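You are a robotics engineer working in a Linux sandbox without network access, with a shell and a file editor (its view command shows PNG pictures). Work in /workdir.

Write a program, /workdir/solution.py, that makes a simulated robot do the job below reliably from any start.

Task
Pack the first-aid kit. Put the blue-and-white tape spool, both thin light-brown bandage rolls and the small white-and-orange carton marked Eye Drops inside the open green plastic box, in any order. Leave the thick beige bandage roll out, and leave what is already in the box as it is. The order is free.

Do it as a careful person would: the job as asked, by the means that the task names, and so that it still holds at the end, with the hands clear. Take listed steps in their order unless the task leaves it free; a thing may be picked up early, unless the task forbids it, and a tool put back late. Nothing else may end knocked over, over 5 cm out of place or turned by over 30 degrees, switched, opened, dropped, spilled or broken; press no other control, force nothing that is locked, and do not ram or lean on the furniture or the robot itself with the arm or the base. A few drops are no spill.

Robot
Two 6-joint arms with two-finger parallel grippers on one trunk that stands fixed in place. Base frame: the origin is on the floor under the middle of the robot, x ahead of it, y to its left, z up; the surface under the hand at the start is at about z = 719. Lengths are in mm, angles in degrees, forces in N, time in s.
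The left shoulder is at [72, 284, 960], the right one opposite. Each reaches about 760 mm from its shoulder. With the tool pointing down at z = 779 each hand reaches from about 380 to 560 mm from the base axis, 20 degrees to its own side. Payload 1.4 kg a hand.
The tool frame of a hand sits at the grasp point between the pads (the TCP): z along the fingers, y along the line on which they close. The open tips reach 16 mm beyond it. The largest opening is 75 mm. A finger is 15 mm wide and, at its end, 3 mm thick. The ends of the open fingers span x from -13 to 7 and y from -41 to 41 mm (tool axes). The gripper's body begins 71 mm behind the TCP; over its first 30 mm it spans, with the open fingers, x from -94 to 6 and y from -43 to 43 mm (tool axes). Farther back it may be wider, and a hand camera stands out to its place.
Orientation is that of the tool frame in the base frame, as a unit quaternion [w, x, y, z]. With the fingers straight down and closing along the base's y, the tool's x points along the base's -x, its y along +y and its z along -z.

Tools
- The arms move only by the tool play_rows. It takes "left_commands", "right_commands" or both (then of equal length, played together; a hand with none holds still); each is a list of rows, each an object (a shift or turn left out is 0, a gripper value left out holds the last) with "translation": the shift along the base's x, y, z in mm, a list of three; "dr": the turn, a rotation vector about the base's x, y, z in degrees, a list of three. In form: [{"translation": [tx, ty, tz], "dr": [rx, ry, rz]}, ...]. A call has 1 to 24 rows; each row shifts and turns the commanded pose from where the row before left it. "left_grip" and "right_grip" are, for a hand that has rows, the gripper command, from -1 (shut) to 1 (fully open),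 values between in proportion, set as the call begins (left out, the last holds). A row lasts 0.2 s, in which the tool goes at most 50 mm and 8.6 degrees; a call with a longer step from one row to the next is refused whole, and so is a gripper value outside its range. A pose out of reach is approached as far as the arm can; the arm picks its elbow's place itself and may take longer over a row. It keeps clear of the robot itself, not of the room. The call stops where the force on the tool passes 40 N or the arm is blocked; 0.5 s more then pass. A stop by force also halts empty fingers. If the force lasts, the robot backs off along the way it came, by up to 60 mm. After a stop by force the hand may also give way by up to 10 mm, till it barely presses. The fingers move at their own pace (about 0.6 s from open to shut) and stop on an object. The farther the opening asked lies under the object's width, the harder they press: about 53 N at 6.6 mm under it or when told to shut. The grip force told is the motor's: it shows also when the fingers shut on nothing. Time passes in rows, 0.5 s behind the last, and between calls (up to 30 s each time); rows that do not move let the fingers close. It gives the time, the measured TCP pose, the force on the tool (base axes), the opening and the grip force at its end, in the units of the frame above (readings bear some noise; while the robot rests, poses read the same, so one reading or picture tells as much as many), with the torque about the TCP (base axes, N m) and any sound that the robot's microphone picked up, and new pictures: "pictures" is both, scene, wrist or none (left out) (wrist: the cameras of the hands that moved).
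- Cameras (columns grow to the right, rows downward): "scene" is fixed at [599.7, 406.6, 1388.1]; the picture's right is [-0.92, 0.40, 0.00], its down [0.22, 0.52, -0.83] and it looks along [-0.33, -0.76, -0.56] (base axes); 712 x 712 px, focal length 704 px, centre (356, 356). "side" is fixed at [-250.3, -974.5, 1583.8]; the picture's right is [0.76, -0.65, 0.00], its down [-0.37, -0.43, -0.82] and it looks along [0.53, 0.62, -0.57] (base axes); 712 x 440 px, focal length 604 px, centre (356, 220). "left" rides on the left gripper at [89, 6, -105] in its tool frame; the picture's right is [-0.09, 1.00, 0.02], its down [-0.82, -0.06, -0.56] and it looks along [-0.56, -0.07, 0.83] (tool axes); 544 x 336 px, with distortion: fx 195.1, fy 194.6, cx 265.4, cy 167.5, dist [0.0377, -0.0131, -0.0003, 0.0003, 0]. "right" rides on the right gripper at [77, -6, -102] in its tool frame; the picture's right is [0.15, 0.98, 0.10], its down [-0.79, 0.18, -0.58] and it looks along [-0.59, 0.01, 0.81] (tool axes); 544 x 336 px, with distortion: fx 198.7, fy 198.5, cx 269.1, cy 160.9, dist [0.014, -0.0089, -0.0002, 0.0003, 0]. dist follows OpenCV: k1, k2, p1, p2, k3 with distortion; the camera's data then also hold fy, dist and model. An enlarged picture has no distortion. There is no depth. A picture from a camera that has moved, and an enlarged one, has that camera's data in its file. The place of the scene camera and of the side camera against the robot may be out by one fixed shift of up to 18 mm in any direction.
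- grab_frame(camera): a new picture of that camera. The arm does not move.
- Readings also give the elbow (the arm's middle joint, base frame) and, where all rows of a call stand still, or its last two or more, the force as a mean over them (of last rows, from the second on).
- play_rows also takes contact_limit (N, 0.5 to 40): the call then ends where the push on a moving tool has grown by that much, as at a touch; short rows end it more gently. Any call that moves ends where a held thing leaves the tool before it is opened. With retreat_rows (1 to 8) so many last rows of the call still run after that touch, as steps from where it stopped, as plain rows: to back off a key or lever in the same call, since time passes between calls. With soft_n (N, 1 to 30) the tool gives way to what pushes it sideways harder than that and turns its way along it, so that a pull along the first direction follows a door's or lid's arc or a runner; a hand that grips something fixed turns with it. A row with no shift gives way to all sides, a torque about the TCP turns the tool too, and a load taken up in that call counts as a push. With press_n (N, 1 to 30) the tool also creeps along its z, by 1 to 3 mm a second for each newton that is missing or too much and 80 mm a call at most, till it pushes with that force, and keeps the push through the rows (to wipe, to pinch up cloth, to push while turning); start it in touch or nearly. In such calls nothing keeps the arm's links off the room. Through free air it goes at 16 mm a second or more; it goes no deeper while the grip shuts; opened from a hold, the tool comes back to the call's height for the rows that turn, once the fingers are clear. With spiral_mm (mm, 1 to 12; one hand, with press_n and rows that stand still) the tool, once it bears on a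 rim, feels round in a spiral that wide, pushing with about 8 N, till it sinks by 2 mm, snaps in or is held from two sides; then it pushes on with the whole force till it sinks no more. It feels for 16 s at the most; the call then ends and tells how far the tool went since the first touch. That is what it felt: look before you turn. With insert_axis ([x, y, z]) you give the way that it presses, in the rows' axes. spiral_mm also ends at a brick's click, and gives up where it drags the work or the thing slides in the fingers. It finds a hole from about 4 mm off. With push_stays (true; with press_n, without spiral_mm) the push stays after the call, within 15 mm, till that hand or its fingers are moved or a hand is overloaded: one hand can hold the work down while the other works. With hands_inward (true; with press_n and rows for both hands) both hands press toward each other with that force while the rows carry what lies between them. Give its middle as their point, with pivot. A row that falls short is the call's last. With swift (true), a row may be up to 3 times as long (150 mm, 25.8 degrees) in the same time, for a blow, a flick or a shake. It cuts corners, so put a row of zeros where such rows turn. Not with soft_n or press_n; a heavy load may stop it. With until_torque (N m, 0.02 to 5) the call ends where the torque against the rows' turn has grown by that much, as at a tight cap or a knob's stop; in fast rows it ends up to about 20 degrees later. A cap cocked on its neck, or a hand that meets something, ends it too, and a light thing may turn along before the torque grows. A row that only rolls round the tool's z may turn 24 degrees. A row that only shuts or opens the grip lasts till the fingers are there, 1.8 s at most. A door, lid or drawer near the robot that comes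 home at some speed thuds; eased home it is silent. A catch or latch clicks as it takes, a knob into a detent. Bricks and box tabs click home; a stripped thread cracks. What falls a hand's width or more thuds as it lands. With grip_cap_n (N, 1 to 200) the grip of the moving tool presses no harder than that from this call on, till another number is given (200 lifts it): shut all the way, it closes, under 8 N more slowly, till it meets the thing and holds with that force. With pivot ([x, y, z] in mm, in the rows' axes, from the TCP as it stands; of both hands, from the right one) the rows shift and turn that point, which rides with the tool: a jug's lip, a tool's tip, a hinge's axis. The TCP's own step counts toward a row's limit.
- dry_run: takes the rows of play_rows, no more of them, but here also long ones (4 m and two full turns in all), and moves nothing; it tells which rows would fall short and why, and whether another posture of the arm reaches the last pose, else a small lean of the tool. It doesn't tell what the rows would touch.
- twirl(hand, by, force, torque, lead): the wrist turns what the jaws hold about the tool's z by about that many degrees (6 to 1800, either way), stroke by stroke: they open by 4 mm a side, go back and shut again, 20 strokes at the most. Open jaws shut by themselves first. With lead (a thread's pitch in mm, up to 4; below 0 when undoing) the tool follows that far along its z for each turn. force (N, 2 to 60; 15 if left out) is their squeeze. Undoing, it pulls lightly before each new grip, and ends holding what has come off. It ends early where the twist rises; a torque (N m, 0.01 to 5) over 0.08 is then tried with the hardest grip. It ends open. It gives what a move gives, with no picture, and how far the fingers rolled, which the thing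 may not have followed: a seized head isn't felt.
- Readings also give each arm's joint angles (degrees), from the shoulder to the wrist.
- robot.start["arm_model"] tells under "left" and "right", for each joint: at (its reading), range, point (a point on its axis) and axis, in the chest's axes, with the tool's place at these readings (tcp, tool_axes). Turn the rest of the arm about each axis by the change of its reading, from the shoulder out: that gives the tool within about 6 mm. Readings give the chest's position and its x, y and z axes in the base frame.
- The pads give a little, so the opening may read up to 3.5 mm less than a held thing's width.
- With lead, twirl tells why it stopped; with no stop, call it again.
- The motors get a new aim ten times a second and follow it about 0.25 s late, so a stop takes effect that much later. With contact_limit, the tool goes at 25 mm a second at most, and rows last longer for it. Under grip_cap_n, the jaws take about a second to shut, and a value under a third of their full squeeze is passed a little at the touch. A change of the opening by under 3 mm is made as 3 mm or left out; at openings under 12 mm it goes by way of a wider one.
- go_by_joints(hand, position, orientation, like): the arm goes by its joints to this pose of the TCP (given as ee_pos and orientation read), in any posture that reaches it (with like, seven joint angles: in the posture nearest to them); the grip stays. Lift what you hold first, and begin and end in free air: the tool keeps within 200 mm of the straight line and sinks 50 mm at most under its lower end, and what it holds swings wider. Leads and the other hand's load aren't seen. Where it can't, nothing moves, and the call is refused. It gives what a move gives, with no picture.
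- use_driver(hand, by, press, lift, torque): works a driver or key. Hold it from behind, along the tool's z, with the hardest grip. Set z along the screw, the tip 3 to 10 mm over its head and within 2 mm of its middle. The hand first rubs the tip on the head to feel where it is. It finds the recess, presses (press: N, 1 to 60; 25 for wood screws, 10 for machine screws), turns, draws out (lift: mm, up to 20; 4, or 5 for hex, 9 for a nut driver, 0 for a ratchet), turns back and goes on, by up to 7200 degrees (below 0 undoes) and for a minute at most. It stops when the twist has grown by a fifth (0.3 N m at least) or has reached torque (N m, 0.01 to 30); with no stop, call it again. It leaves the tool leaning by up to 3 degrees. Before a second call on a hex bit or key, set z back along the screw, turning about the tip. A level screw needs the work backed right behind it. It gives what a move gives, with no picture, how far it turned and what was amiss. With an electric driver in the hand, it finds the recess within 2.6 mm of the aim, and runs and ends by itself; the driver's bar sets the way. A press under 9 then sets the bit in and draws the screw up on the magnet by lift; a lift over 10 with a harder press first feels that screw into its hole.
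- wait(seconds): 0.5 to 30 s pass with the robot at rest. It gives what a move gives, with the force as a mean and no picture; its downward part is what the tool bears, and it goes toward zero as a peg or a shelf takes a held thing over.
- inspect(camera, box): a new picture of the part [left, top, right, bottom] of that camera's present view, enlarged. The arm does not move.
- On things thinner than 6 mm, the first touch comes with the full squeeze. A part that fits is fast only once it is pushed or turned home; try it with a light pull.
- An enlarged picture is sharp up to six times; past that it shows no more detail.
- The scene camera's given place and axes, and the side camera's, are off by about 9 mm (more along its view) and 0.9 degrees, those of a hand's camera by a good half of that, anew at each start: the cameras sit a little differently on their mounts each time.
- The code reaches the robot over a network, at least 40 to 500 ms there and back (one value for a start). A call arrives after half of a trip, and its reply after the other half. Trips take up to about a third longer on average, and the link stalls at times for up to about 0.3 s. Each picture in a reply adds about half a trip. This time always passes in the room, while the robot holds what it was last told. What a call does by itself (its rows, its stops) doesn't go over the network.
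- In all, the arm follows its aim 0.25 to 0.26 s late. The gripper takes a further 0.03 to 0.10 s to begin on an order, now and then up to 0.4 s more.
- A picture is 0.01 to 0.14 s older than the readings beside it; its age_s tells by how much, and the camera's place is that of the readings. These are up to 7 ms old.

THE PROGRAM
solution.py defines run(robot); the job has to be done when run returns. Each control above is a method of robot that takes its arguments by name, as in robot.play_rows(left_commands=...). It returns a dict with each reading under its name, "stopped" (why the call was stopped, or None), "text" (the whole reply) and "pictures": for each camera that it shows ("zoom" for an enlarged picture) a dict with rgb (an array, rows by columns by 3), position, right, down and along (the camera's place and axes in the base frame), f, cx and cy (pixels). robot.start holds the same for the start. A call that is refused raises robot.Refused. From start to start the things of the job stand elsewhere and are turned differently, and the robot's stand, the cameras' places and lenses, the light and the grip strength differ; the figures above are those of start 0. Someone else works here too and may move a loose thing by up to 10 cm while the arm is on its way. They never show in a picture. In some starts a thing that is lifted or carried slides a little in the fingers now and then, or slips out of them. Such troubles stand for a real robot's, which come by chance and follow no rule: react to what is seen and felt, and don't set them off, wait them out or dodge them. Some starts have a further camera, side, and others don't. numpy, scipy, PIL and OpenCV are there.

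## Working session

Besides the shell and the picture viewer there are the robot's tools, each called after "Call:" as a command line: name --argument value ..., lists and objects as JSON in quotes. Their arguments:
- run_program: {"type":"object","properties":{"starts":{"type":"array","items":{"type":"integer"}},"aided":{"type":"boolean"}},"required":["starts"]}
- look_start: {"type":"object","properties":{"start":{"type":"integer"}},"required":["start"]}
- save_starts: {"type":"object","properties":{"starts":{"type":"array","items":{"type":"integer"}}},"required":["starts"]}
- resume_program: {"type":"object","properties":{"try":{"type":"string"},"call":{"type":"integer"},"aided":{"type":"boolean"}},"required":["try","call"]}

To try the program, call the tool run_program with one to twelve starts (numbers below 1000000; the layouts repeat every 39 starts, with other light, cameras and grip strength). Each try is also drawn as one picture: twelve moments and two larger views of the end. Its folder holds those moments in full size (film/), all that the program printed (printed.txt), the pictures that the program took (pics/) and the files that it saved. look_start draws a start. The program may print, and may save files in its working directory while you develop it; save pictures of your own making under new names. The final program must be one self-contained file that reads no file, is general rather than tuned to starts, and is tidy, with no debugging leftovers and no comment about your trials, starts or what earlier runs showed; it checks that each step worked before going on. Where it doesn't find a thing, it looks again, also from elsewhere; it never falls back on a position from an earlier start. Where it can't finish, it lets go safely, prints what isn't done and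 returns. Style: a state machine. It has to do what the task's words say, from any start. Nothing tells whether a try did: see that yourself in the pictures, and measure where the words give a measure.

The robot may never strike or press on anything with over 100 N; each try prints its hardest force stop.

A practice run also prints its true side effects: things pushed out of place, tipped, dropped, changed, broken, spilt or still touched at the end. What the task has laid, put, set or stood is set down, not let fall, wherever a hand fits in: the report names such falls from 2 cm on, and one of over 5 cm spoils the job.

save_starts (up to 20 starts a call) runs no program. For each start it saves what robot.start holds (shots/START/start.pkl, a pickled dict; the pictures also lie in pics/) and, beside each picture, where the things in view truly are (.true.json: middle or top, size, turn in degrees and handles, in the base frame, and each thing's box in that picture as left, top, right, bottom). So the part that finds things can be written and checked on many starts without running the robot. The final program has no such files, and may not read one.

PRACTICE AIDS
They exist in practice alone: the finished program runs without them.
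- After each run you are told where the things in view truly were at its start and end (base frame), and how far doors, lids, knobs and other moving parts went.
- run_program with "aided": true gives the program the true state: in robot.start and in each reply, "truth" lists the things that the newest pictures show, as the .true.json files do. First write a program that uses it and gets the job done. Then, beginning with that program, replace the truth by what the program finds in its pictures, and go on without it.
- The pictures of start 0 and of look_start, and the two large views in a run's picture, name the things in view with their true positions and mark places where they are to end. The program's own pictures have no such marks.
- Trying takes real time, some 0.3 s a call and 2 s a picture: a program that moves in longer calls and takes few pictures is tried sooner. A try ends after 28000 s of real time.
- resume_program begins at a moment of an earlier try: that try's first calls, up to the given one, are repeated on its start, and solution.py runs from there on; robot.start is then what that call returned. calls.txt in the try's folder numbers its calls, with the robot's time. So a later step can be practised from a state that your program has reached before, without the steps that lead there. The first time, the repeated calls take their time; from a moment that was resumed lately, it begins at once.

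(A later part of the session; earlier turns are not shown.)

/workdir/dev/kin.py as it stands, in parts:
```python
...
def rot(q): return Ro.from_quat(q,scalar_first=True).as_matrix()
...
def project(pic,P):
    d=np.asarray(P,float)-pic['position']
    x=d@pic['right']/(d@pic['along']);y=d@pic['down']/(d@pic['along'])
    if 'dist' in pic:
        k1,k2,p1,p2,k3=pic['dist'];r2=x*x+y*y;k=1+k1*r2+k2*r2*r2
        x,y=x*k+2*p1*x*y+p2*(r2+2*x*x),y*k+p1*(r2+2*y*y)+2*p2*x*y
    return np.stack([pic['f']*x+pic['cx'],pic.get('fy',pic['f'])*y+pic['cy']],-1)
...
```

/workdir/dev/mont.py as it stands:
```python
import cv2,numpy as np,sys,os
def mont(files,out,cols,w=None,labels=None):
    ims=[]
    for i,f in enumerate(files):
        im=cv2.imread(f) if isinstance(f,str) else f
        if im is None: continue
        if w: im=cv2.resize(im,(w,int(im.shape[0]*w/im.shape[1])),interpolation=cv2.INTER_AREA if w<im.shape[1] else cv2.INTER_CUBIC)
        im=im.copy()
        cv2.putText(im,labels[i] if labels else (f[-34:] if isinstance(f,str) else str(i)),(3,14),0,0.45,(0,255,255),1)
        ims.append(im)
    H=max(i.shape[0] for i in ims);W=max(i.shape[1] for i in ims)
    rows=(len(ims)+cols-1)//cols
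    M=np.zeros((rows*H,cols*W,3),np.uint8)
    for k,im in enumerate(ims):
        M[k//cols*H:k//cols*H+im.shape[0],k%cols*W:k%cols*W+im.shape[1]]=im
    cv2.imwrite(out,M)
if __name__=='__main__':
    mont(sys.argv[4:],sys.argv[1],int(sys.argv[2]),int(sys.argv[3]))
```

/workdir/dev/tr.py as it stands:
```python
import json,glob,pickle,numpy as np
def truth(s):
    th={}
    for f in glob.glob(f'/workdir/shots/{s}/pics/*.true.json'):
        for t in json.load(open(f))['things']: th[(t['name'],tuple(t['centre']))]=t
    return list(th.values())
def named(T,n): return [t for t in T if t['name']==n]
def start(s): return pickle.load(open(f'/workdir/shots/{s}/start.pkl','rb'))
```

View /workdir/view/a.png

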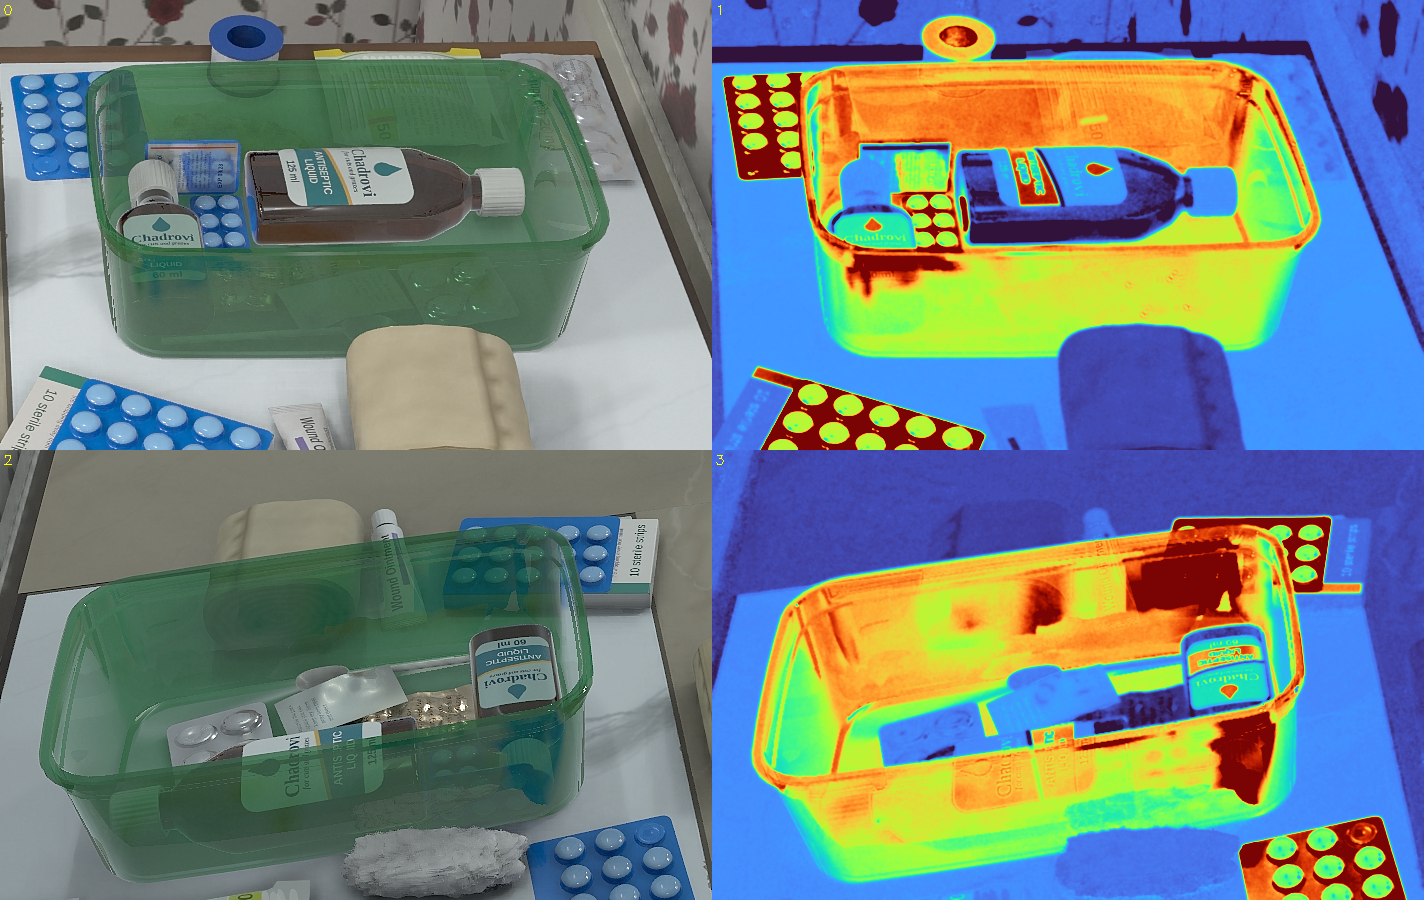

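```bash
cd /workdir; cat > dev/vis0.py <<'E'
import numpy as np, cv2
from scipy.spatial.transform import Rotation as Ro
from scipy.ndimage import correlate1d
class View:
    def __init__(s,pic):
        s.position=np.array(pic['position'],float);s.axes=np.array([pic['right'],pic['down'],pic['along']],float)
        s.f=pic['f'];s.c=np.array([pic['cx'],pic['cy']]);rgb=pic['rgb']
        if 'dist' in pic:
            K=np.array([[s.f,0,s.c[0]],[0,pic['fy'],s.c[1]],[0,0,1]]);K2=K.copy();K2[1,1]=s.f
            m=cv2.initUndistortRectifyMap(K,np.array(pic['dist']),None,K2,rgb.shape[1::-1],cv2.CV_32FC1);rgb=cv2.remap(rgb,*m,cv2.INTER_LINEAR,borderMode=cv2.BORDER_REPLICATE)
        s.c=s.c-0.5
        s.rgb=rgb
        L=np.log(cv2.GaussianBlur(rgb.astype(np.float32),(0,0),.8)+6)
        s.red=L[...,0]-L[...,1];s.yel=L[...,1]-L[...,2];s.lum=L.mean(-1)
        s.valid=np.ones(rgb.shape[:2],np.float32)
    def depth(s,P): return (P-s.position)@s.axes[2]
    def project(s,P):
        d=(P-s.position)@s.axes.T
        return s.f*d[...,:2]/np.maximum(d[...,2:],1)+s.c
    def hide(s,P):
        P=P[s.depth(P)>10]
        if len(P)>2: cv2.fillConvexPoly(s.valid,cv2.convexHull(s.project(P).round().astype(np.int32)),0)
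def sample(img,uv):
    uv=uv.astype(np.float32);return cv2.remap(img,uv[...,0],uv[...,1],cv2.INTER_LINEAR)
def outline(v,P,step):
    P=P[v.depth(P)>15];uv=v.project(P)
    k=cv2.convexHull(uv.astype(np.float32),returnPoints=False)[:,0];k=np.r_[k,k[0]]
    Q=P[k];U=uv[k];e=np.diff(U,axis=0);l=np.linalg.norm(e,axis=1)+1e-9
    d=v.depth(Q);s=np.r_[0,np.cumsum(l*np.minimum(d[1:],d[:-1])/v.f)]
    t=np.arange(step/2,s[-1],step);i=np.searchsorted(s,t)-1;a=((t-s[i])/(s[i+1]-s[i]))[:,None]
    return Q[i]*(1-a)+Q[i+1]*a,np.c_[e[i,1],-e[i,0]]/l[i,None]
def edges(v,img,P,reach,step,minc):
    Q,n=outline(v,P,step);k=v.f/v.depth(Q);uv=v.project(Q)
    N,W=15,5;t=np.arange(-N-W,N+W+1)*reach/N
    g=uv[:,None]+n[:,None]*(t[None,:]*k[:,None])[...,None]
    ker=np.r_[np.arange(1,W+1),0,-np.arange(W,0,-1)]/(W*(W+1)/2)
    r=correlate1d(sample(img,g),ker,axis=1)
    val=sample(v.valid,g);ok=correlate1d(val,np.ones(2*W+1)/(2*W+1),axis=1)>.99
    r=(r*ok)[:,W:-W];seen=ok[:,N+W]
    b=(r*(1-.4*(t[W:-W]/reach)**2))[:,1:-1].argmax(1)+1;i=np.arange(len(b))
    a0,a1,a2=r[i,b-1],r[i,b],r[i,b+1]
    off=(b-N+np.clip(.5*(a0-a2)/np.minimum(a0-2*a1+a2,-1e-6),-1,1))*reach/N
    x=(uv-v.c)/v.f
    J=n@v.axes[:2]-(n*x).sum(1)[:,None]*v.axes[2]
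    return Q,J,off,seen&(a1>minc),seen,uv+n*(off*k)[:,None]
def fit(v,img,pts,c,R,sig,stages,step,minc):
    c0,R0=c.copy(),R.copy();sig=np.array(sig,float);sig[3:]=np.radians(sig[3:])
    for reach in stages:
        Q,J,off,ok,seen,E=edges(v,img,pts@R.T+c,reach,step,minc)
        A=np.c_[J,np.cross(Q-c,J)][ok];y=off[ok];x0=np.r_[c-c0,Ro.from_matrix(R@R0.T).as_rotvec()];d=np.zeros(6)
        for it in range(5):
            w=1/(1+((y-A@d)/(reach*max(.12,.5/(it+1))))**2)
            H=A.T@(A*w[:,None])+np.diag(sig**-2.)
            d=np.linalg.solve(H,A.T@(w*y)-x0/sig**2)
        c=c+d[:3];R=Ro.from_rotvec(d[3:]).as_matrix()@R
    res=np.full(len(off),9.);res[ok]=y-A@d
    return c,R,dict(res=res,seen=seen,E=E,Q=Q,J=J,H=H)
def rrect(a,b,r,z,n=7):
    t=np.linspace(0,np.pi/2,n);P=np.c_[a-r+r*np.cos(t),b-r+r*np.sin(t)]
    P=np.r_[P,[[a,(b-r)*k/3] for k in range(3)],[[(a-r)*k/2,b] for k in range(2)]]
    P=np.concatenate([P*[i,j] for i in(1,-1) for j in(1,-1)]);return np.c_[P,np.full(len(P),z)]
def fingers(gap,m=3):
    out=[]
    for s in(-1,1):
        g=gap/2
        prof=[(16+m,-6,3),(-12,-34,7),(-40,-64,17),(-53,-97,24),(-85,-97,24)]
        for A,B in zip(prof,prof[1:]):
            out.append(np.array([[x,s*y,z] for z,xb,t in(A,B) for x in(xb-m,7+m) for y in(g-m,g+t+m)]))
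    out.append(np.array([[x,y,z] for x in(-97-m,7+m) for y in(-45-m,45+m) for z in(-53+m,-90)]))
    return out
E
cat > dev/t7.py <<'E'
import sys;sys.path.insert(0,'dev')
from vis0 import *
from tr import *
from mont import mont
from scipy.optimize import minimize
np.set_printoptions(precision=1,suppress=True,linewidth=200,floatmode='fixed',sign=' ')
D=[]
for s in(0,2,4,5,8,11):
    b=named(truth(s),'first-aid box')[0]
    for e in pickle.load(open(f'runs/004_start{s}/log.pkl','rb')):
        if e['tag'] in('sbox','top','ztop','start','h75 tape spool','h35 tape spool','h75 bandage roll'):
            v=View(e['pic'])
            if e['tag']!='sbox':
                for P in fingers(e['open']): v.hide(P@e['R'].T+e['p'])
            g=v.yel-v.red;g=np.clip(g-np.percentile(g,25),.05,.5)
            D.append([s,e,v,g,np.r_[b['centre'][:2],b['foot_top_z'][0]],Ro.from_euler('z',b['yaw'],degrees=True).as_matrix()])
def shape(x): return np.r_[rrect(x[0]-.5,x[1]-.5,x[2],74),rrect(x[0],x[1],x[2],x[6]),rrect(x[3],x[4],x[5],4),rrect(x[3]-3,x[4]-3,x[5]-3,0)]
x=np.array([72.5,118.5,25,62,108,20,70.])
def allfit(x,sub):
    return [fit(v,g,shape(x),c,R,[20,20,20,4,4,4] if e['tag']!='sbox' else [20,20,20,1,1,2],(35,25,15,8,4,4),4,.06) for s,e,v,g,c,R in sub]
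sub=[d for d in D if d[1]['tag'] in('sbox','ztop')]
F=allfit(x,sub)
def cost(y):
    xx=np.r_[y[0],118.5,y[1:]];tot=0
    for (s,e,v,g,c,R),(c1,R1,o) in zip(sub,F):
        o=fit(v,g,shape(xx),c1,R1,[20,20,20,4,4,4],(4,),4,.06)[2];tot+=np.minimum(o['res'][o['seen']]**2,1).mean()
    return tot/len(sub)
r=minimize(cost,np.delete(x,1),method='Powell',options=dict(maxfev=400,xtol=.05),bounds=[(70,75),(15,35),(55,68),(100,114),(10,30),(66,73.5)]);x=np.r_[r.x[0],118.5,r.x[1:]];print(x,r.fun)
ims=[];lab=[]
for (s,e,v,g,c,R),(c1,R1,o) in zip(D,allfit(x,D)):
    Re=R@R1.T;w=Ro.from_matrix(Re).as_rotvec(degrees=True);inl=abs(o['res'])<1
    tcp=c+Re@(e['p']-c1)-e['p'];sd=np.degrees(np.sqrt(np.diag(np.linalg.inv(o['H']))[3:])).max()
    print(s,'%-9s'%e['tag'][:9],'rot',w,'tool',e['R'].T@w,'tcp' ,tcp if e['tag']!='sbox' else c-c1,'inl %d/%d sd %.1f'%(inl.sum(),o['seen'].sum(),sd))
    im=v.rgb[...,::-1].copy()
    for p,k in zip(o['E'][o['seen']],inl[o['seen']]): cv2.circle(im,tuple(p.round().astype(int)),2,(0,255,255) if k else (0,0,255),-1)
    if s in(4,5): ims.append(im[:,:712] if im.shape[0]<400 else cv2.resize(im[130:570],(544,336)));lab.append(f"{s} {e['tag']}")
mont(ims,'view/a.png',5,360,lab)
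E
python3 dev/t7.py
```

```text
[  72.5  118.5   32.0   63.6  108.5   27.1   68.9] 0.3001865725597339
0 start     rot [ 5.9 -3.1  2.1] tool [-5.9 -3.1 -2.1] tcp [-55.9 -54.8  20.8] inl 36/77 sd 2.6
0 sbox      rot [ 0.6  1.3 -0.2] tool [-0.6  1.3  0.2] tcp [ -4.8  11.0 -13.6] inl 136/171 sd 0.3
0 top       rot [-1.1  2.3 -0.1] tool [ 1.3 -2.1  0.7] tcp [-1.3  0.7 -6.3] inl 96/111 sd 0.9
0 ztop      rot [-2.1  1.8 -0.1] tool [ 0.4 -2.7  0.4] tcp [-2.8  2.5 -5.7] inl 103/123 sd 0.7
0 top       rot [-2.1 -0.2 -0.2] tool [-0.9 -1.9  0.1] tcp [-7.1 -0.1 -4.3] inl 94/106 sd 0.8
0 ztop      rot [-2.4  0.6 -0.5] tool [-0.2 -2.5  0.4] tcp [-5.2  0.2 -3.8] inl 106/115 sd 0.6
0 h75 banda rot [ 4.2 -1.5 -2.1] tool [-2.2 -3.8  2.1] tcp [ 5.7 -2.4 15.8] inl 23/26 sd 3.6
0 h75 banda rot [ 5.5 -4.1  1.8] tool [-1.6 -6.7 -1.8] tcp [-30.0  -4.8  18.4] inl 62/89 sd 1.4
0 h75 tape  rot [ 0.4 -7.6  6.5] tool [-9.3 -2.3 -3.0] tcp [-59.2  64.7  23.5] inl 52/108 sd 0.4
0 h35 tape  rot [-2.4  0.6 -1.3] tool [ 1.9 -2.1  0.1] tcp [ 7.4 -9.7 -4.1] inl 41/56 sd 0.9
2 start     rot [ 1.3  1.4  2.1] tool [-1.3  1.4 -2.1] tcp [ 7.0 -8.9  5.0] inl 65/114 sd 1.0
2 sbox      rot [ 0.6 -0.1 -0.3] tool [-0.6 -0.1  0.3] tcp [14.8  1.5 -1.1] inl 142/174 sd 0.3
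2 top       rot [-0.4  1.2  1.2] tool [ 1.6 -0.1 -0.6] tcp [ 9.7 -9.7 -8.2] inl 113/120 sd 0.8
2 ztop      rot [-0.3  0.9  1.3] tool [ 1.4 -0.1 -0.8] tcp [  9.3 -10.0  -7.8] inl 108/119 sd 0.8
2 top       rot [-0.2  1.4  1.2] tool [ 1.5  0.5 -1.0] tcp [  8.8 -13.3  -9.1] inl 109/124 sd 0.6
2 ztop      rot [-0.2  1.5  1.2] tool [ 1.6  0.5 -1.0] tcp [  9.0 -13.1  -9.1] inl 108/124 sd 0.6
2 h75 banda rot [-0.6  2.0  1.4] tool [ 2.2 -0.6 -1.1] tcp [  4.4 -13.7  -7.5] inl 99/107 sd 0.6
2 h75 banda rot [-0.9  2.0  1.5] tool [ 2.2 -0.9 -1.2] tcp [  4.0 -12.9  -7.2] inl 95/106 sd 0.6
2 h75 tape  rot [-0.0  1.0  1.0] tool [-0.5  0.8 -1.1] tcp [ 9.1  6.9 -7.8] inl 42/59 sd 1.2
2 h35 tape  rot [ 1.1  2.0  1.2] tool [-1.9  1.0 -1.4] tcp [ 9.4  6.0 -6.0] inl 45/58 sd 0.9
4 start     rot [ 7.5 -4.1 -1.0] tool [-7.4 -4.2  1.0] tcp [-58.7 -47.8  14.0] inl 43/97 sd 2.2
4 sbox      rot [-1.3  3.0  0.4] tool [ 1.3  3.0 -0.4] tcp [-10.3  65.5  82.7] inl 55/176 sd 0.7
4 top       rot [-0.6  0.4 -1.7] tool [-0.8 -0.8  1.5] tcp [-4.0 -2.0  7.1] inl 139/139 sd 0.5
4 ztop      rot [-0.5  0.3 -1.7] tool [-0.8 -0.7  1.5] tcp [-4.2 -2.0  7.4] inl 140/143 sd 0.5
4 top       rot [ 0.0 -0.3 -1.6] tool [-0.5 -0.1  1.6] tcp [-4.0 -2.7  6.8] inl 105/125 sd 0.5
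4 ztop      rot [-0.2 -0.3 -1.7] tool [-0.7 -0.3  1.5] tcp [-4.2 -2.2  7.3] inl 111/126 sd 0.5
4 h75 banda rot [ 4.9 -0.6 -0.6] tool [-2.5 -4.1  1.2] tcp [-5.9 -4.9 20.7] inl 14/20 sd 3.6
4 h75 banda rot [ 8.1 -4.7 -0.2] tool [-1.7 -9.2  0.2] tcp [-25.5  -6.4  18.7] inl 72/103 sd 0.6
4 h75 tape  rot [ 0.3 -0.2 -4.0] tool [ 2.8 -0.3  2.9] tcp [-2.5 50.5 10.2] inl 71/106 sd 0.7
4 h35 tape  rot [ 1.8  2.3  5.4] tool [-3.9  3.4 -3.2] tcp [-10.7   5.4  -8.0] inl 10/46 sd 3.6
5 start     rot [10.3 -5.7  0.4] tool [-10.2  -5.8  -0.4] tcp [-84.9 -63.0 -13.8] inl 33/83 sd 2.5
5 sbox      rot [-1.0  1.5 -0.0] tool [ 1.0  1.5  0.0] tcp [-2.4 -7.1 21.6] inl 158/177 sd 0.4
5 top       rot [ 1.6  3.4 -0.9] tool [ 3.0 -0.7  2.3] tcp [ 1.1  7.3  5.3] inl 91/119 sd 0.6
5 ztop      rot [ 1.4  3.0 -0.9] tool [ 2.6 -0.6  2.1] tcp [ 0.0  7.9  5.7] inl 124/145 sd 0.5
5 top       rot [ 0.3  2.1 -0.9] tool [ 1.8 -0.9  1.1] tcp [-5.0  7.8  2.5] inl 108/125 sd 0.5
5 ztop      rot [ 0.7  2.4 -0.8] tool [ 2.2 -0.7  1.1] tcp [-4.1  6.9  3.0] inl 110/129 sd 0.5
5 h75 banda rot [ 0.0  0.2 -3.2] tool [ 0.1  0.1  3.2] tcp [  5.4 -13.2   3.5] inl 25/32 sd 3.2
5 h75 banda rot [ 9.2 -5.6  0.6] tool [ -2.6 -10.5  -0.5] tcp [-12.7 -14.9  -1.6] inl 75/111 sd 1.2
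5 h75 tape  rot [-1.3  3.5 -0.5] tool [ 2.9  1.6 -1.8] tcp [-6.4 15.2 -8.9] inl 57/104 sd 1.0
5 h35 tape  rot [-0.4  2.0  6.5] tool [-3.0  1.2 -6.0] tcp [-16.7   6.6  -4.2] inl 67/86 sd 0.6
8 start     rot [ 1.2 -0.4  0.7] tool [-1.2 -0.4 -0.7] tcp [-15.4 -11.6 -19.7] inl 6/76 sd 3.8
8 sbox      rot [-0.6  0.1 -0.7] tool [ 0.6  0.1  0.7] tcp [-15.8  -5.9   0.5] inl 140/177 sd 0.3
8 top       rot [ 1.7  3.6 -0.9] tool [ 3.0 -0.7  2.6] tcp [ -4.2   1.4 -10.7] inl 99/126 sd 0.6
8 ztop      rot [ 1.6  3.3 -0.8] tool [ 2.8 -0.7  2.4] tcp [ -4.7   1.8 -10.5] inl 117/124 sd 0.5
8 top       rot [ 1.8  3.6 -0.7] tool [ 3.9 -0.4  1.3] tcp [ -4.2  -1.3 -10.9] inl 101/118 sd 0.9
8 ztop      rot [ 1.6  3.0 -0.6] tool [ 3.3 -0.3  1.2] tcp [ -5.6  -1.0 -11.4] inl 109/119 sd 0.7
8 h75 banda rot [-1.8  1.3 -2.9] tool [ 1.0  2.2  2.7] tcp [ 4.8 -2.3 -7.6] inl 25/31 sd 3.1
8 h75 banda rot [ 8.8 -3.3  0.2] tool [-3.1 -8.9 -0.3] tcp [-10.5   1.1 -10.3] inl 55/96 sd 1.4
8 h75 tape  rot [ 0.7  3.7 -4.1] tool [ 4.0  3.3  2.1] tcp [-2.1 12.6 -5.3] inl 51/108 sd 2.8
8 h35 tape  rot [-0.2  3.6 -0.9] tool [ 2.3  2.8 -0.7] tcp [  0.1 -12.1 -10.0] inl 64/90 sd 2.8
11 start     rot [ 0.5 -1.6 -2.6] tool [-0.5 -1.7  2.6] tcp [-27.6   1.8   6.6] inl 44/131 sd 1.3
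11 sbox      rot [-1.1  1.6  0.3] tool [ 1.1  1.6 -0.3] tcp [-19.4  65.6  75.6] inl 83/178 sd 0.7
11 top       rot [ 0.4  0.6 -1.6] tool [ 0.0  0.0  1.7] tcp [ 3.5 -3.3 -5.3] inl 90/110 sd 0.7
11 ztop      rot [ 0.5  0.5 -1.7] tool [-0.0  0.2  1.8] tcp [ 3.2 -3.2 -5.8] inl 103/112 sd 0.7
11 top       rot [-0.3 -0.5 -1.3] tool [-0.7 -0.0  1.2] tcp [ 0.9 -2.7 -6.1] inl 96/117 sd 0.7
11 ztop      rot [ 0.3 -0.5 -1.5] tool [-0.5  0.4  1.5] tcp [ 1.1 -3.5 -6.6] inl 108/117 sd 0.7
11 h75 banda rot [ 6.4 -1.0 -1.5] tool [-3.7 -5.2  1.7] tcp [-11.3  -1.3  13.3] inl 15/28 sd 3.8
11 h75 banda rot [ 1.3 -3.0 -3.2] tool [ 1.3 -3.0  3.2] tcp [-14.2  16.1 -12.2] inl 63/84 sd 2.7
11 h75 tape  rot [ 1.4  0.7 -7.0] tool [ 3.5  0.8  6.2] tcp [ 21.4  33.6   0.1] inl 64/97 sd 1.0
11 h35 tape  rot [ 3.4  0.9  8.2] tool [-6.4  3.5 -5.2] tcp [-25.8  41.5   4.5] inl 38/73 sd 1.0
```

View /workdir/view/a.png

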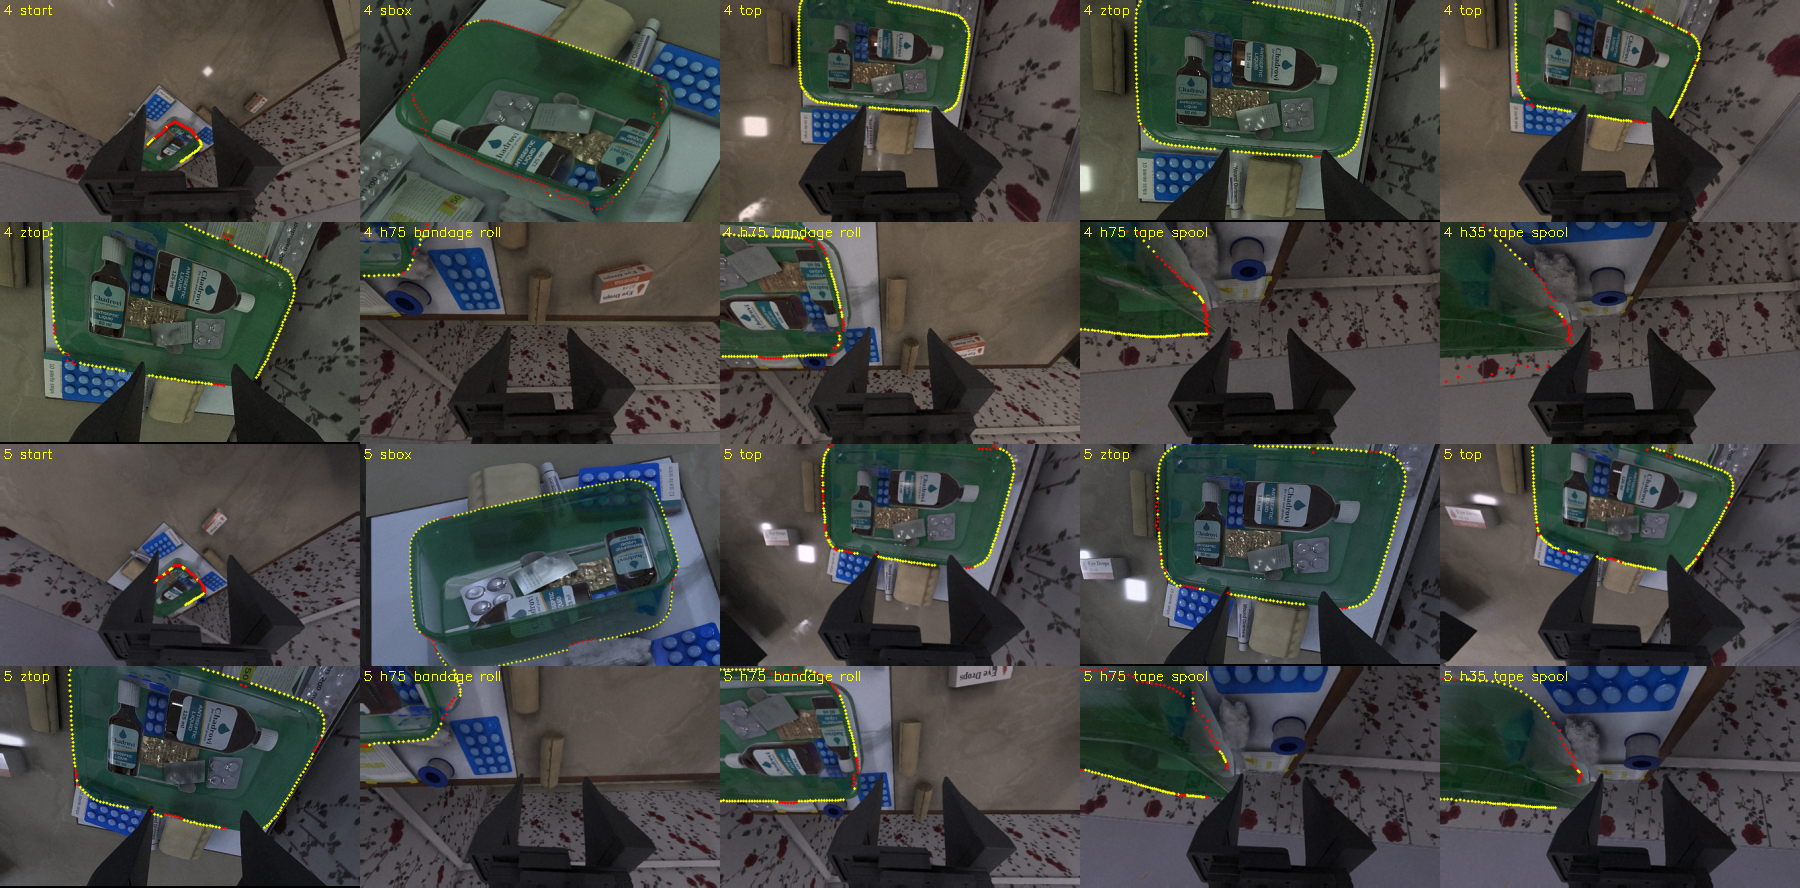

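```bash
cd /workdir; cat > dev/t8.py <<'E'
import sys;sys.path.insert(0,'dev')
import vis0
from vis0 import *
from tr import *
from kin import rot
from mont import mont
from scipy.optimize import least_squares
np.set_printoptions(precision=1,suppress=True,linewidth=200,floatmode='fixed',sign=' ')
D=[]
for s in range(20):
    st=start(s)
    for h in('right','left'): D.append((s,h,View(st['pictures'][h]),np.array(st[h+'_ee_pos']),rot(st[h+'_orientation']),st[h+'_opening']))
def line(x,gap):
    g=gap/2
    return np.array([[7,g+x[0],-48],[7,g+x[1],-14],[7,g+x[2],15],[7,g+x[2]-.8,16],[-6,g+.8,16],[-7,g,15],[x[3],g+.5,-12],[x[4],g+1.5,-36]])
cnt=[10,10,0,2,0,10,6]
def pts(x,gap):
    L=line(x,gap);Q=[];T=[]
    for sg in(1,-1):
        for a,b,n in zip(L,L[1:],cnt):
            for t in (np.arange(n)+.5)/max(n,1): Q.append((a+(b-a)*t)*[1,sg,1]);T.append((b-a)*[1,sg,1]*sg)
    return np.array(Q),np.array(T)
def ffit(x,v,p,R,gap):
    Q0,T0=pts(x,gap)
    def ol(v,P,step):
        e=v.project(P+.01*T0@R.T)-v.project(P);e/=np.linalg.norm(e,axis=1)[:,None];return P,np.c_[-e[:,1],e[:,0]]
    old=vis0.outline;vis0.outline=ol
    r=fit(v,-v.lum,Q0,p,R,[8,8,8,.01,.01,.01],(14,8,4,2,2),1,.08);vis0.outline=old;return r
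x=np.array([21,7.5,3,-34,-59.])
if __name__=='__main__':
  for it in range(4):
    F=[ffit(x,*d[2:]) for d in D]
    def res(y):
        out=[]
        for k,(d,(c,R1,o)) in enumerate(zip(D,F)):
            Q=pts(y[:5],d[5])[0]@d[4].T+d[3]+d[4]@y[5+3*k:8+3*k];ok=abs(o['res'])<1.5
            out.append((((Q-o['Q'])*o['J']).sum(1)-o['res'])[ok])
        return np.concatenate(out+[y[5:]*.3/5])
    y=least_squares(res,np.r_[x,np.concatenate([d[4].T@(f[0]-d[3]) for d,f in zip(D,F)])],loss='soft_l1',f_scale=.5);x=y.x[:5];T=y.x[5:].reshape(-1,3)
    print(x,T.mean(0),T.std(0),abs(T).max(0),np.std(y.fun),min((abs(f[2]['res'])<.7).mean() for f in F))
  ims=[]
  for d,(c,R1,o) in list(zip(D,F))[::7]:
    im=cv2.resize(d[2].rgb[100:300,100:450,::-1],None,fx=1.7,fy=1.7)
    for p,k in zip(d[2].project(o['Q']),abs(o['res'])<.7): cv2.circle(im,tuple(((p+.5-100)*1.7).astype(int)),1,(0,255,255) if k else (0,0,255),-1)
    ims.append(im)
  mont(ims,'view/a.png',3)
  lip=np.r_[rrect(72,118,32,74),rrect(72.5,118.5,32,69)]
  for s in(0,2,4,5,8,11):
    b=named(truth(s),'first-aid box')[0];T=[];o2=''
    for e in pickle.load(open(f'runs/004_start{s}/log.pkl','rb')):
        if e['tag'][0] in 'ht' or e['tag']=='start':
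            v=View(e['pic']);c,R1,o=ffit(x,v,e['p'],e['R'],e['open']);T.append(e['R'].T@(c-e['p']))
            if e['tag']=='top':
                for P in fingers(e['open']): v.hide(P@e['R'].T+c)
                g=v.yel-v.red;g=np.clip(g-np.percentile(g,25),.05,.9);c0=np.r_[b['centre'][:2],b['foot_top_z'][0]];R0=Ro.from_euler('z',b['yaw'],degrees=True).as_matrix()
                c1,R1,o=fit(v,g,lip,c0,R0,[20,20,20,4,4,4],(25,15,8,4,4),4,.06);Re=R0@R1.T
                o2+=f" rot {Ro.from_matrix(Re).as_rotvec(degrees=True)} tcp {c0+Re@(c-c1)-e['p']}"
    print(s,np.mean(T,0),np.std(T,0),o2)
E
python3 dev/t8.py
```

```text
[ 21.2   6.9   1.4 -27.6 -48.3] [ 0.2  0.2  0.5] [ 4.8  3.3  6.0] [ 13.4   7.5  13.6] 0.3129917198720916 0.42105263157894735
[ 20.9   6.5   1.0 -28.4 -47.5] [ 0.3  0.2  1.1] [ 4.8  3.3  6.1] [ 13.5   7.5  14.1] 0.28264468426941064 0.7631578947368421
[ 20.9   6.5   1.0 -28.4 -47.5] [ 0.3  0.2  1.0] [ 4.8  3.3  6.1] [ 13.5   7.5  14.0] 0.28887458133014315 0.8026315789473685
[ 20.9   6.5   1.0 -28.4 -47.5] [ 0.3  0.2  1.0] [ 4.8  3.3  6.1] [ 13.5   7.5  13.9] 0.2873640883639526 0.7894736842105263
0 [ 3.9  3.0 -0.4] [ 0.1  0.2  0.2]  rot [-1.8  2.0 -0.0] tcp [ 1.9  3.0 -2.5] rot [-3.5  0.8 -0.2] tcp [-1.2  4.7 -1.3]
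2 [13.8 -4.2 -7.1] [ 0.2  0.2  0.6]  rot [-0.2  1.3  1.3] tcp [ 4.1 -1.8  5.2] rot [-1.1  1.6  1.0] tcp [ 0.7 -1.8  1.8]
4 [ 2.2  1.1  9.5] [ 0.2  0.2  0.4]  rot [-0.6  0.4 -1.5] tcp [ 0.8  1.4  1.8] rot [-0.2 -0.0 -1.6] tcp [ 0.5  0.1  0.4]
5 [-1.3  7.2  4.0] [ 0.3  0.2  0.3]  rot [ 1.2  3.4 -0.8] tcp [ 5.7  3.9  2.1] rot [-0.6  2.5 -0.7] tcp [ 0.5  4.9  0.0]
8 [ 6.1  2.4 -5.2] [ 0.1  0.2  0.4]  rot [ 1.6  3.7 -0.8] tcp [-0.4  2.0 -1.5] rot [ 1.2  3.4 -0.5] tcp [-0.9  2.5 -3.6]
11 [ 1.4  1.5 -8.5] [ 0.2  0.2  0.3]  rot [ 0.5  0.5 -1.7] tcp [ 3.0 -6.9  3.9] rot [-1.2 -0.9 -1.1] tcp [ 0.3 -1.6  3.3]
```

View /workdir/view/a.png

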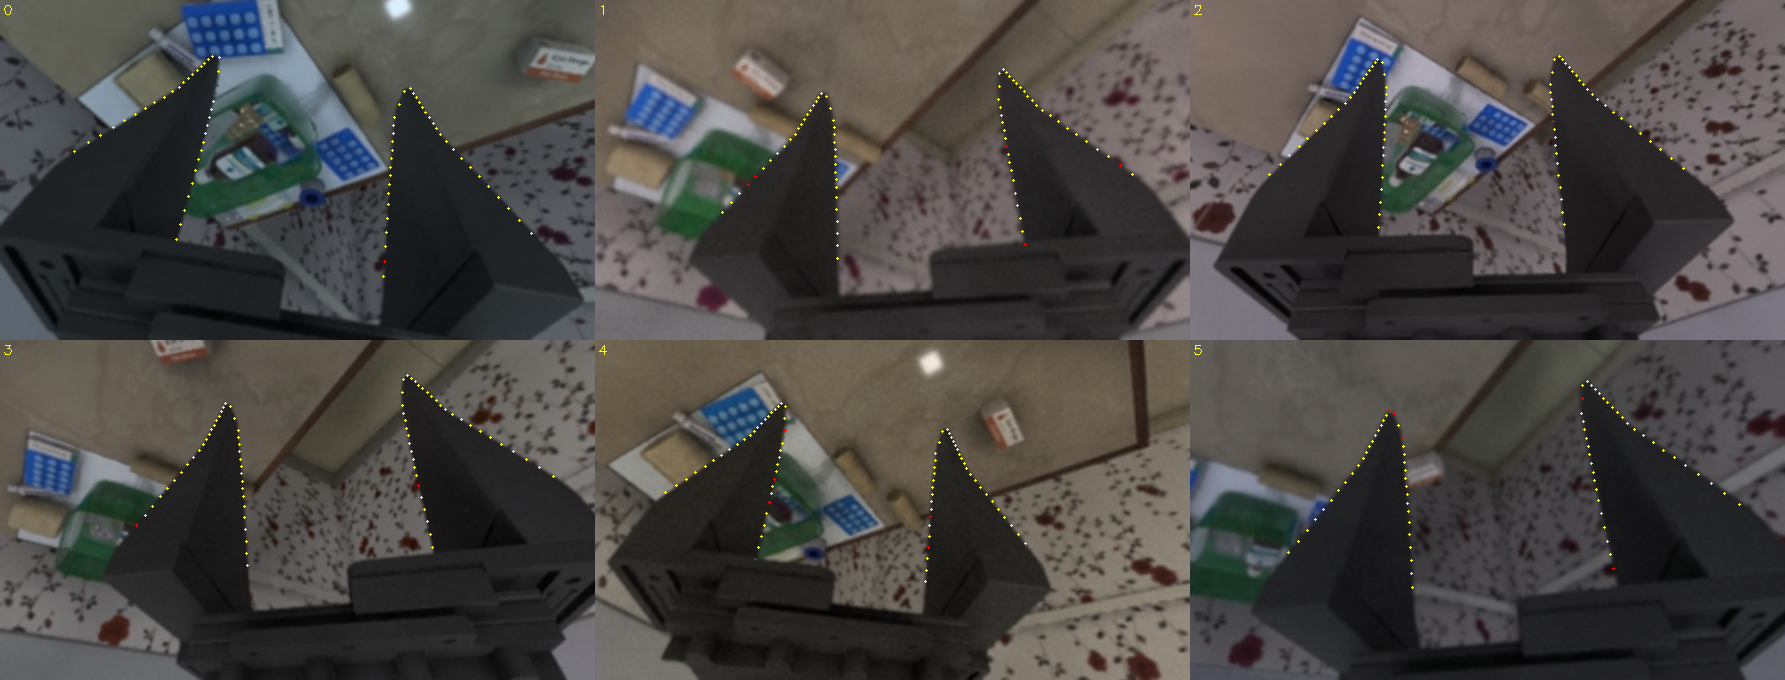

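```bash
cd /workdir
cat > dev/t9.py <<'E'
import sys;sys.path.insert(0,'dev')
from t8 import *
x=np.array([20.9,6.5,1.0,-28.4,-47.5])
lip=np.r_[rrect(72,118,32,74),rrect(72.5,118.5,32,69)]
ims=[]
def sweep(V):
    u,w=np.meshgrid(np.arange(-72,72.1,.75),np.arange(-120,120.1,.75))
    hs=np.arange(0,76,3.);C=[];G=[]
    for h in hs:
        I=[];ok=1
        for v,c,R in V:
            uv=v.project(np.dstack([u,w,0*u+h])@R.T+c)
            a=np.dstack([sample(k,uv) for k in(v.lum,v.red,v.yel)]);I.append(a);ok=ok*(sample(v.valid,uv)>.99)
        d=I[0]-I[1];d-=np.median(d[ok>0],0)
        c=np.where(ok,np.minimum(abs(d).sum(-1),.4),.2).astype(np.float32)
        C.append(cv2.resize(c,None,fx=.25,fy=.25,interpolation=cv2.INTER_AREA))
    C=np.stack(C,-1)
    pen=np.minimum(abs(hs[:,None]-hs)*.012,.35);S=np.zeros_like(C)
    for ax in(0,1):
        for st in(1,-1):
            c=np.moveaxis(C,ax,0)[::st];o=np.moveaxis(S,ax,0)[::st];L=np.zeros_like(c[0])
            for i in range(len(c)):
                L=c[i]+(L[:,None]+pen).min(-1);L-=L.min(-1,keepdims=True);o[i]+=L
    from scipy.ndimage import median_filter
    return median_filter(hs[S.argmin(-1)],3)
for s in(0,2,4,5,8,11):
    b=named(truth(s),'first-aid box')[0];V=[]
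    for e in pickle.load(open(f'runs/004_start{s}/log.pkl','rb')):
        if e['tag']=='top': c=ffit(x,View(e['pic']),e['p'],e['R'],e['open'])[0]
        if e['tag']=='ztop':
                v=View(e['pic'])
                for P in fingers(e['open']): v.hide(P@e['R'].T+c)
                g=v.yel-v.red;g=np.clip(g-np.percentile(g,25),.05,.9);c0=np.r_[b['centre'][:2],b['foot_top_z'][0]];R0=Ro.from_euler('z',b['yaw'],degrees=True).as_matrix()
                if V: c1,R1,o=fit(v,g,lip,V[0][1],V[0][2],[20,20,20,.3,.3,.5],(15,8,4,4),4,.06)
                else: c1,R1,o=fit(v,g,lip,c0,R0,[20,20,20,4,4,4],(25,15,8,4,4),4,.06)
                V.append((v,c1,R1))
    H=sweep(V)
    u,w=np.meshgrid(np.arange(-72,72,.5),np.arange(-120,120,.5));v,c,R=V[0]
    ims.append(np.vstack([sample(v.rgb[...,::-1].copy(),v.project(np.dstack([u,w,0*u+20])@R.T+c)),cv2.resize(cv2.applyColorMap((H*3.4).astype(np.uint8),cv2.COLORMAP_TURBO),(288,480),interpolation=cv2.INTER_NEAREST)]))
    print(s,'big',np.median(H[35:55,8:16]),'small',np.median(H[10:18,22:38]),'trough',np.median(H[26:64,26:36]))
mont(ims,'view/a.png',6)
E
python3 dev/t9.py
```

```text
0 big 36.0 small 30.0 trough 12.0
2 big 36.0 small 30.0 trough 9.0
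4 big 36.0 small 30.0 trough 6.0
5 big 36.0 small 30.0 trough 9.0
8 big 36.0 small 30.0 trough 6.0
11 big 33.0 small 30.0 trough 9.0
```

View /workdir/view/a.png

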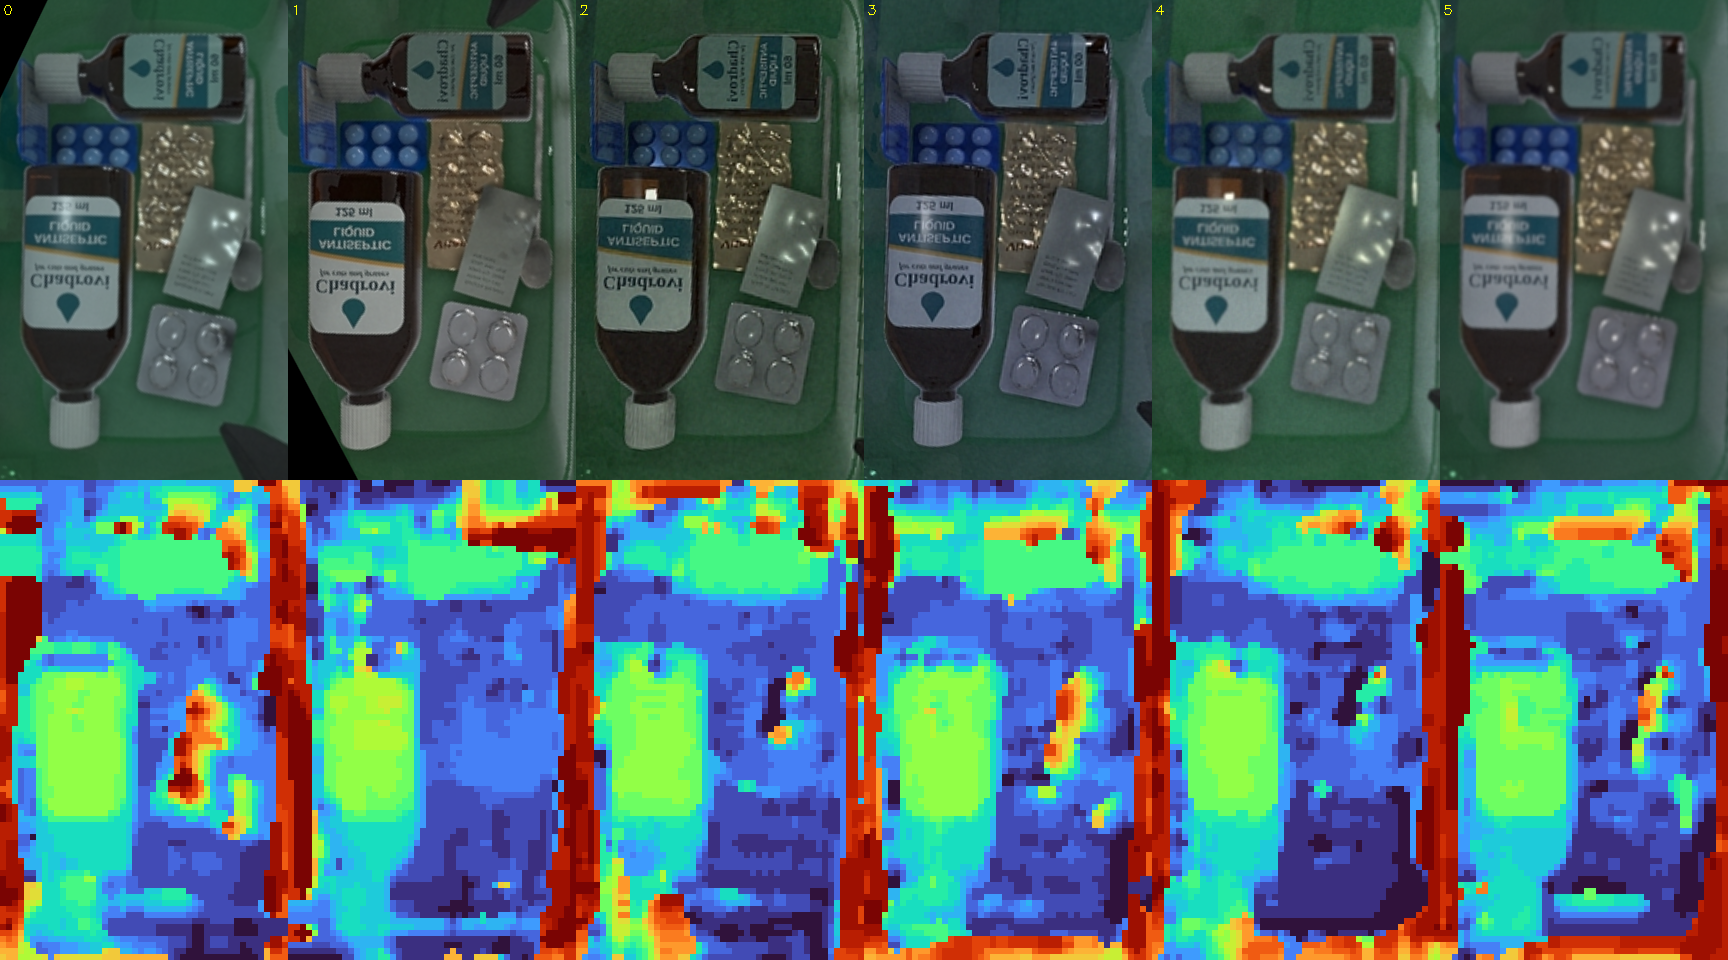

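```bash
cd /workdir; cat > dev/t10.py <<'E'
import sys;sys.path.insert(0,'dev')
from vis0 import *
from tr import *
from mont import mont
np.set_printoptions(precision=0,suppress=True)
v=View(start(0)['pictures']['side'])
def on(v,uv,z):
    d=np.r_[(np.array(uv)-v.c)/v.f,1]@v.axes;return v.position+d*(z-v.position[2])/d[2]
for z in(850,870,893): print(z,[on(v,p,z)[:2] for p in((341,351),(119,146),(23,178))])
p=on(v,(341,351),866);print([ (h,v.project(p-[0,0,h])) for h in(30,50,70)])
ims=[]
for s in(3,17):
    b=named(truth(s),'first-aid box')[0];c=np.r_[b['centre'][:2],b['foot_top_z'][0]];R=Ro.from_euler('z',b['yaw'],degrees=True).as_matrix()
    v=View(start(s)['pictures']['scene']);g=v.yel-v.red
    c,R,o=fit(v,g,np.r_[rrect(72,118,32,74),rrect(72.5,118.5,32,69)],c,R,[20,20,10,.3,.3,2],(30,20,15,8,4,4),4,.06)
    w,u=np.meshgrid(np.arange(220,-560,-1.),np.arange(220,-240,-1.))
    im=sample(v.rgb[...,::-1].copy(),v.project(np.dstack([u,w,0*u])@R.T+c));im=(255*(im/255.)**.6).astype(np.uint8)
    for a in range(-200,201,50):
        for k in range(-550,201,50):
            cv2.circle(im,(220-k,220-a),1,(0,255,255),-1)
            if a==200: cv2.putText(im,str(k),(210-k,12),0,.35,(0,0,255))
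        cv2.putText(im,str(a),(750,220-a),0,.35,(0,0,255))
    ims.append(im)
mont(ims,'view/a.png',2)
E
python3 dev/t10.py
```

```text
850 [array([ 175., -444.]), array([189., 468.]), array([-47., 461.])]
870 [array([ 163., -459.]), array([177., 429.]), array([-52., 422.])]
893 [array([ 150., -475.]), array([164., 384.]), array([-59., 377.])]
[(30, array([341., 364.])), (50, array([341., 372.])), (70, array([342., 381.]))]
```

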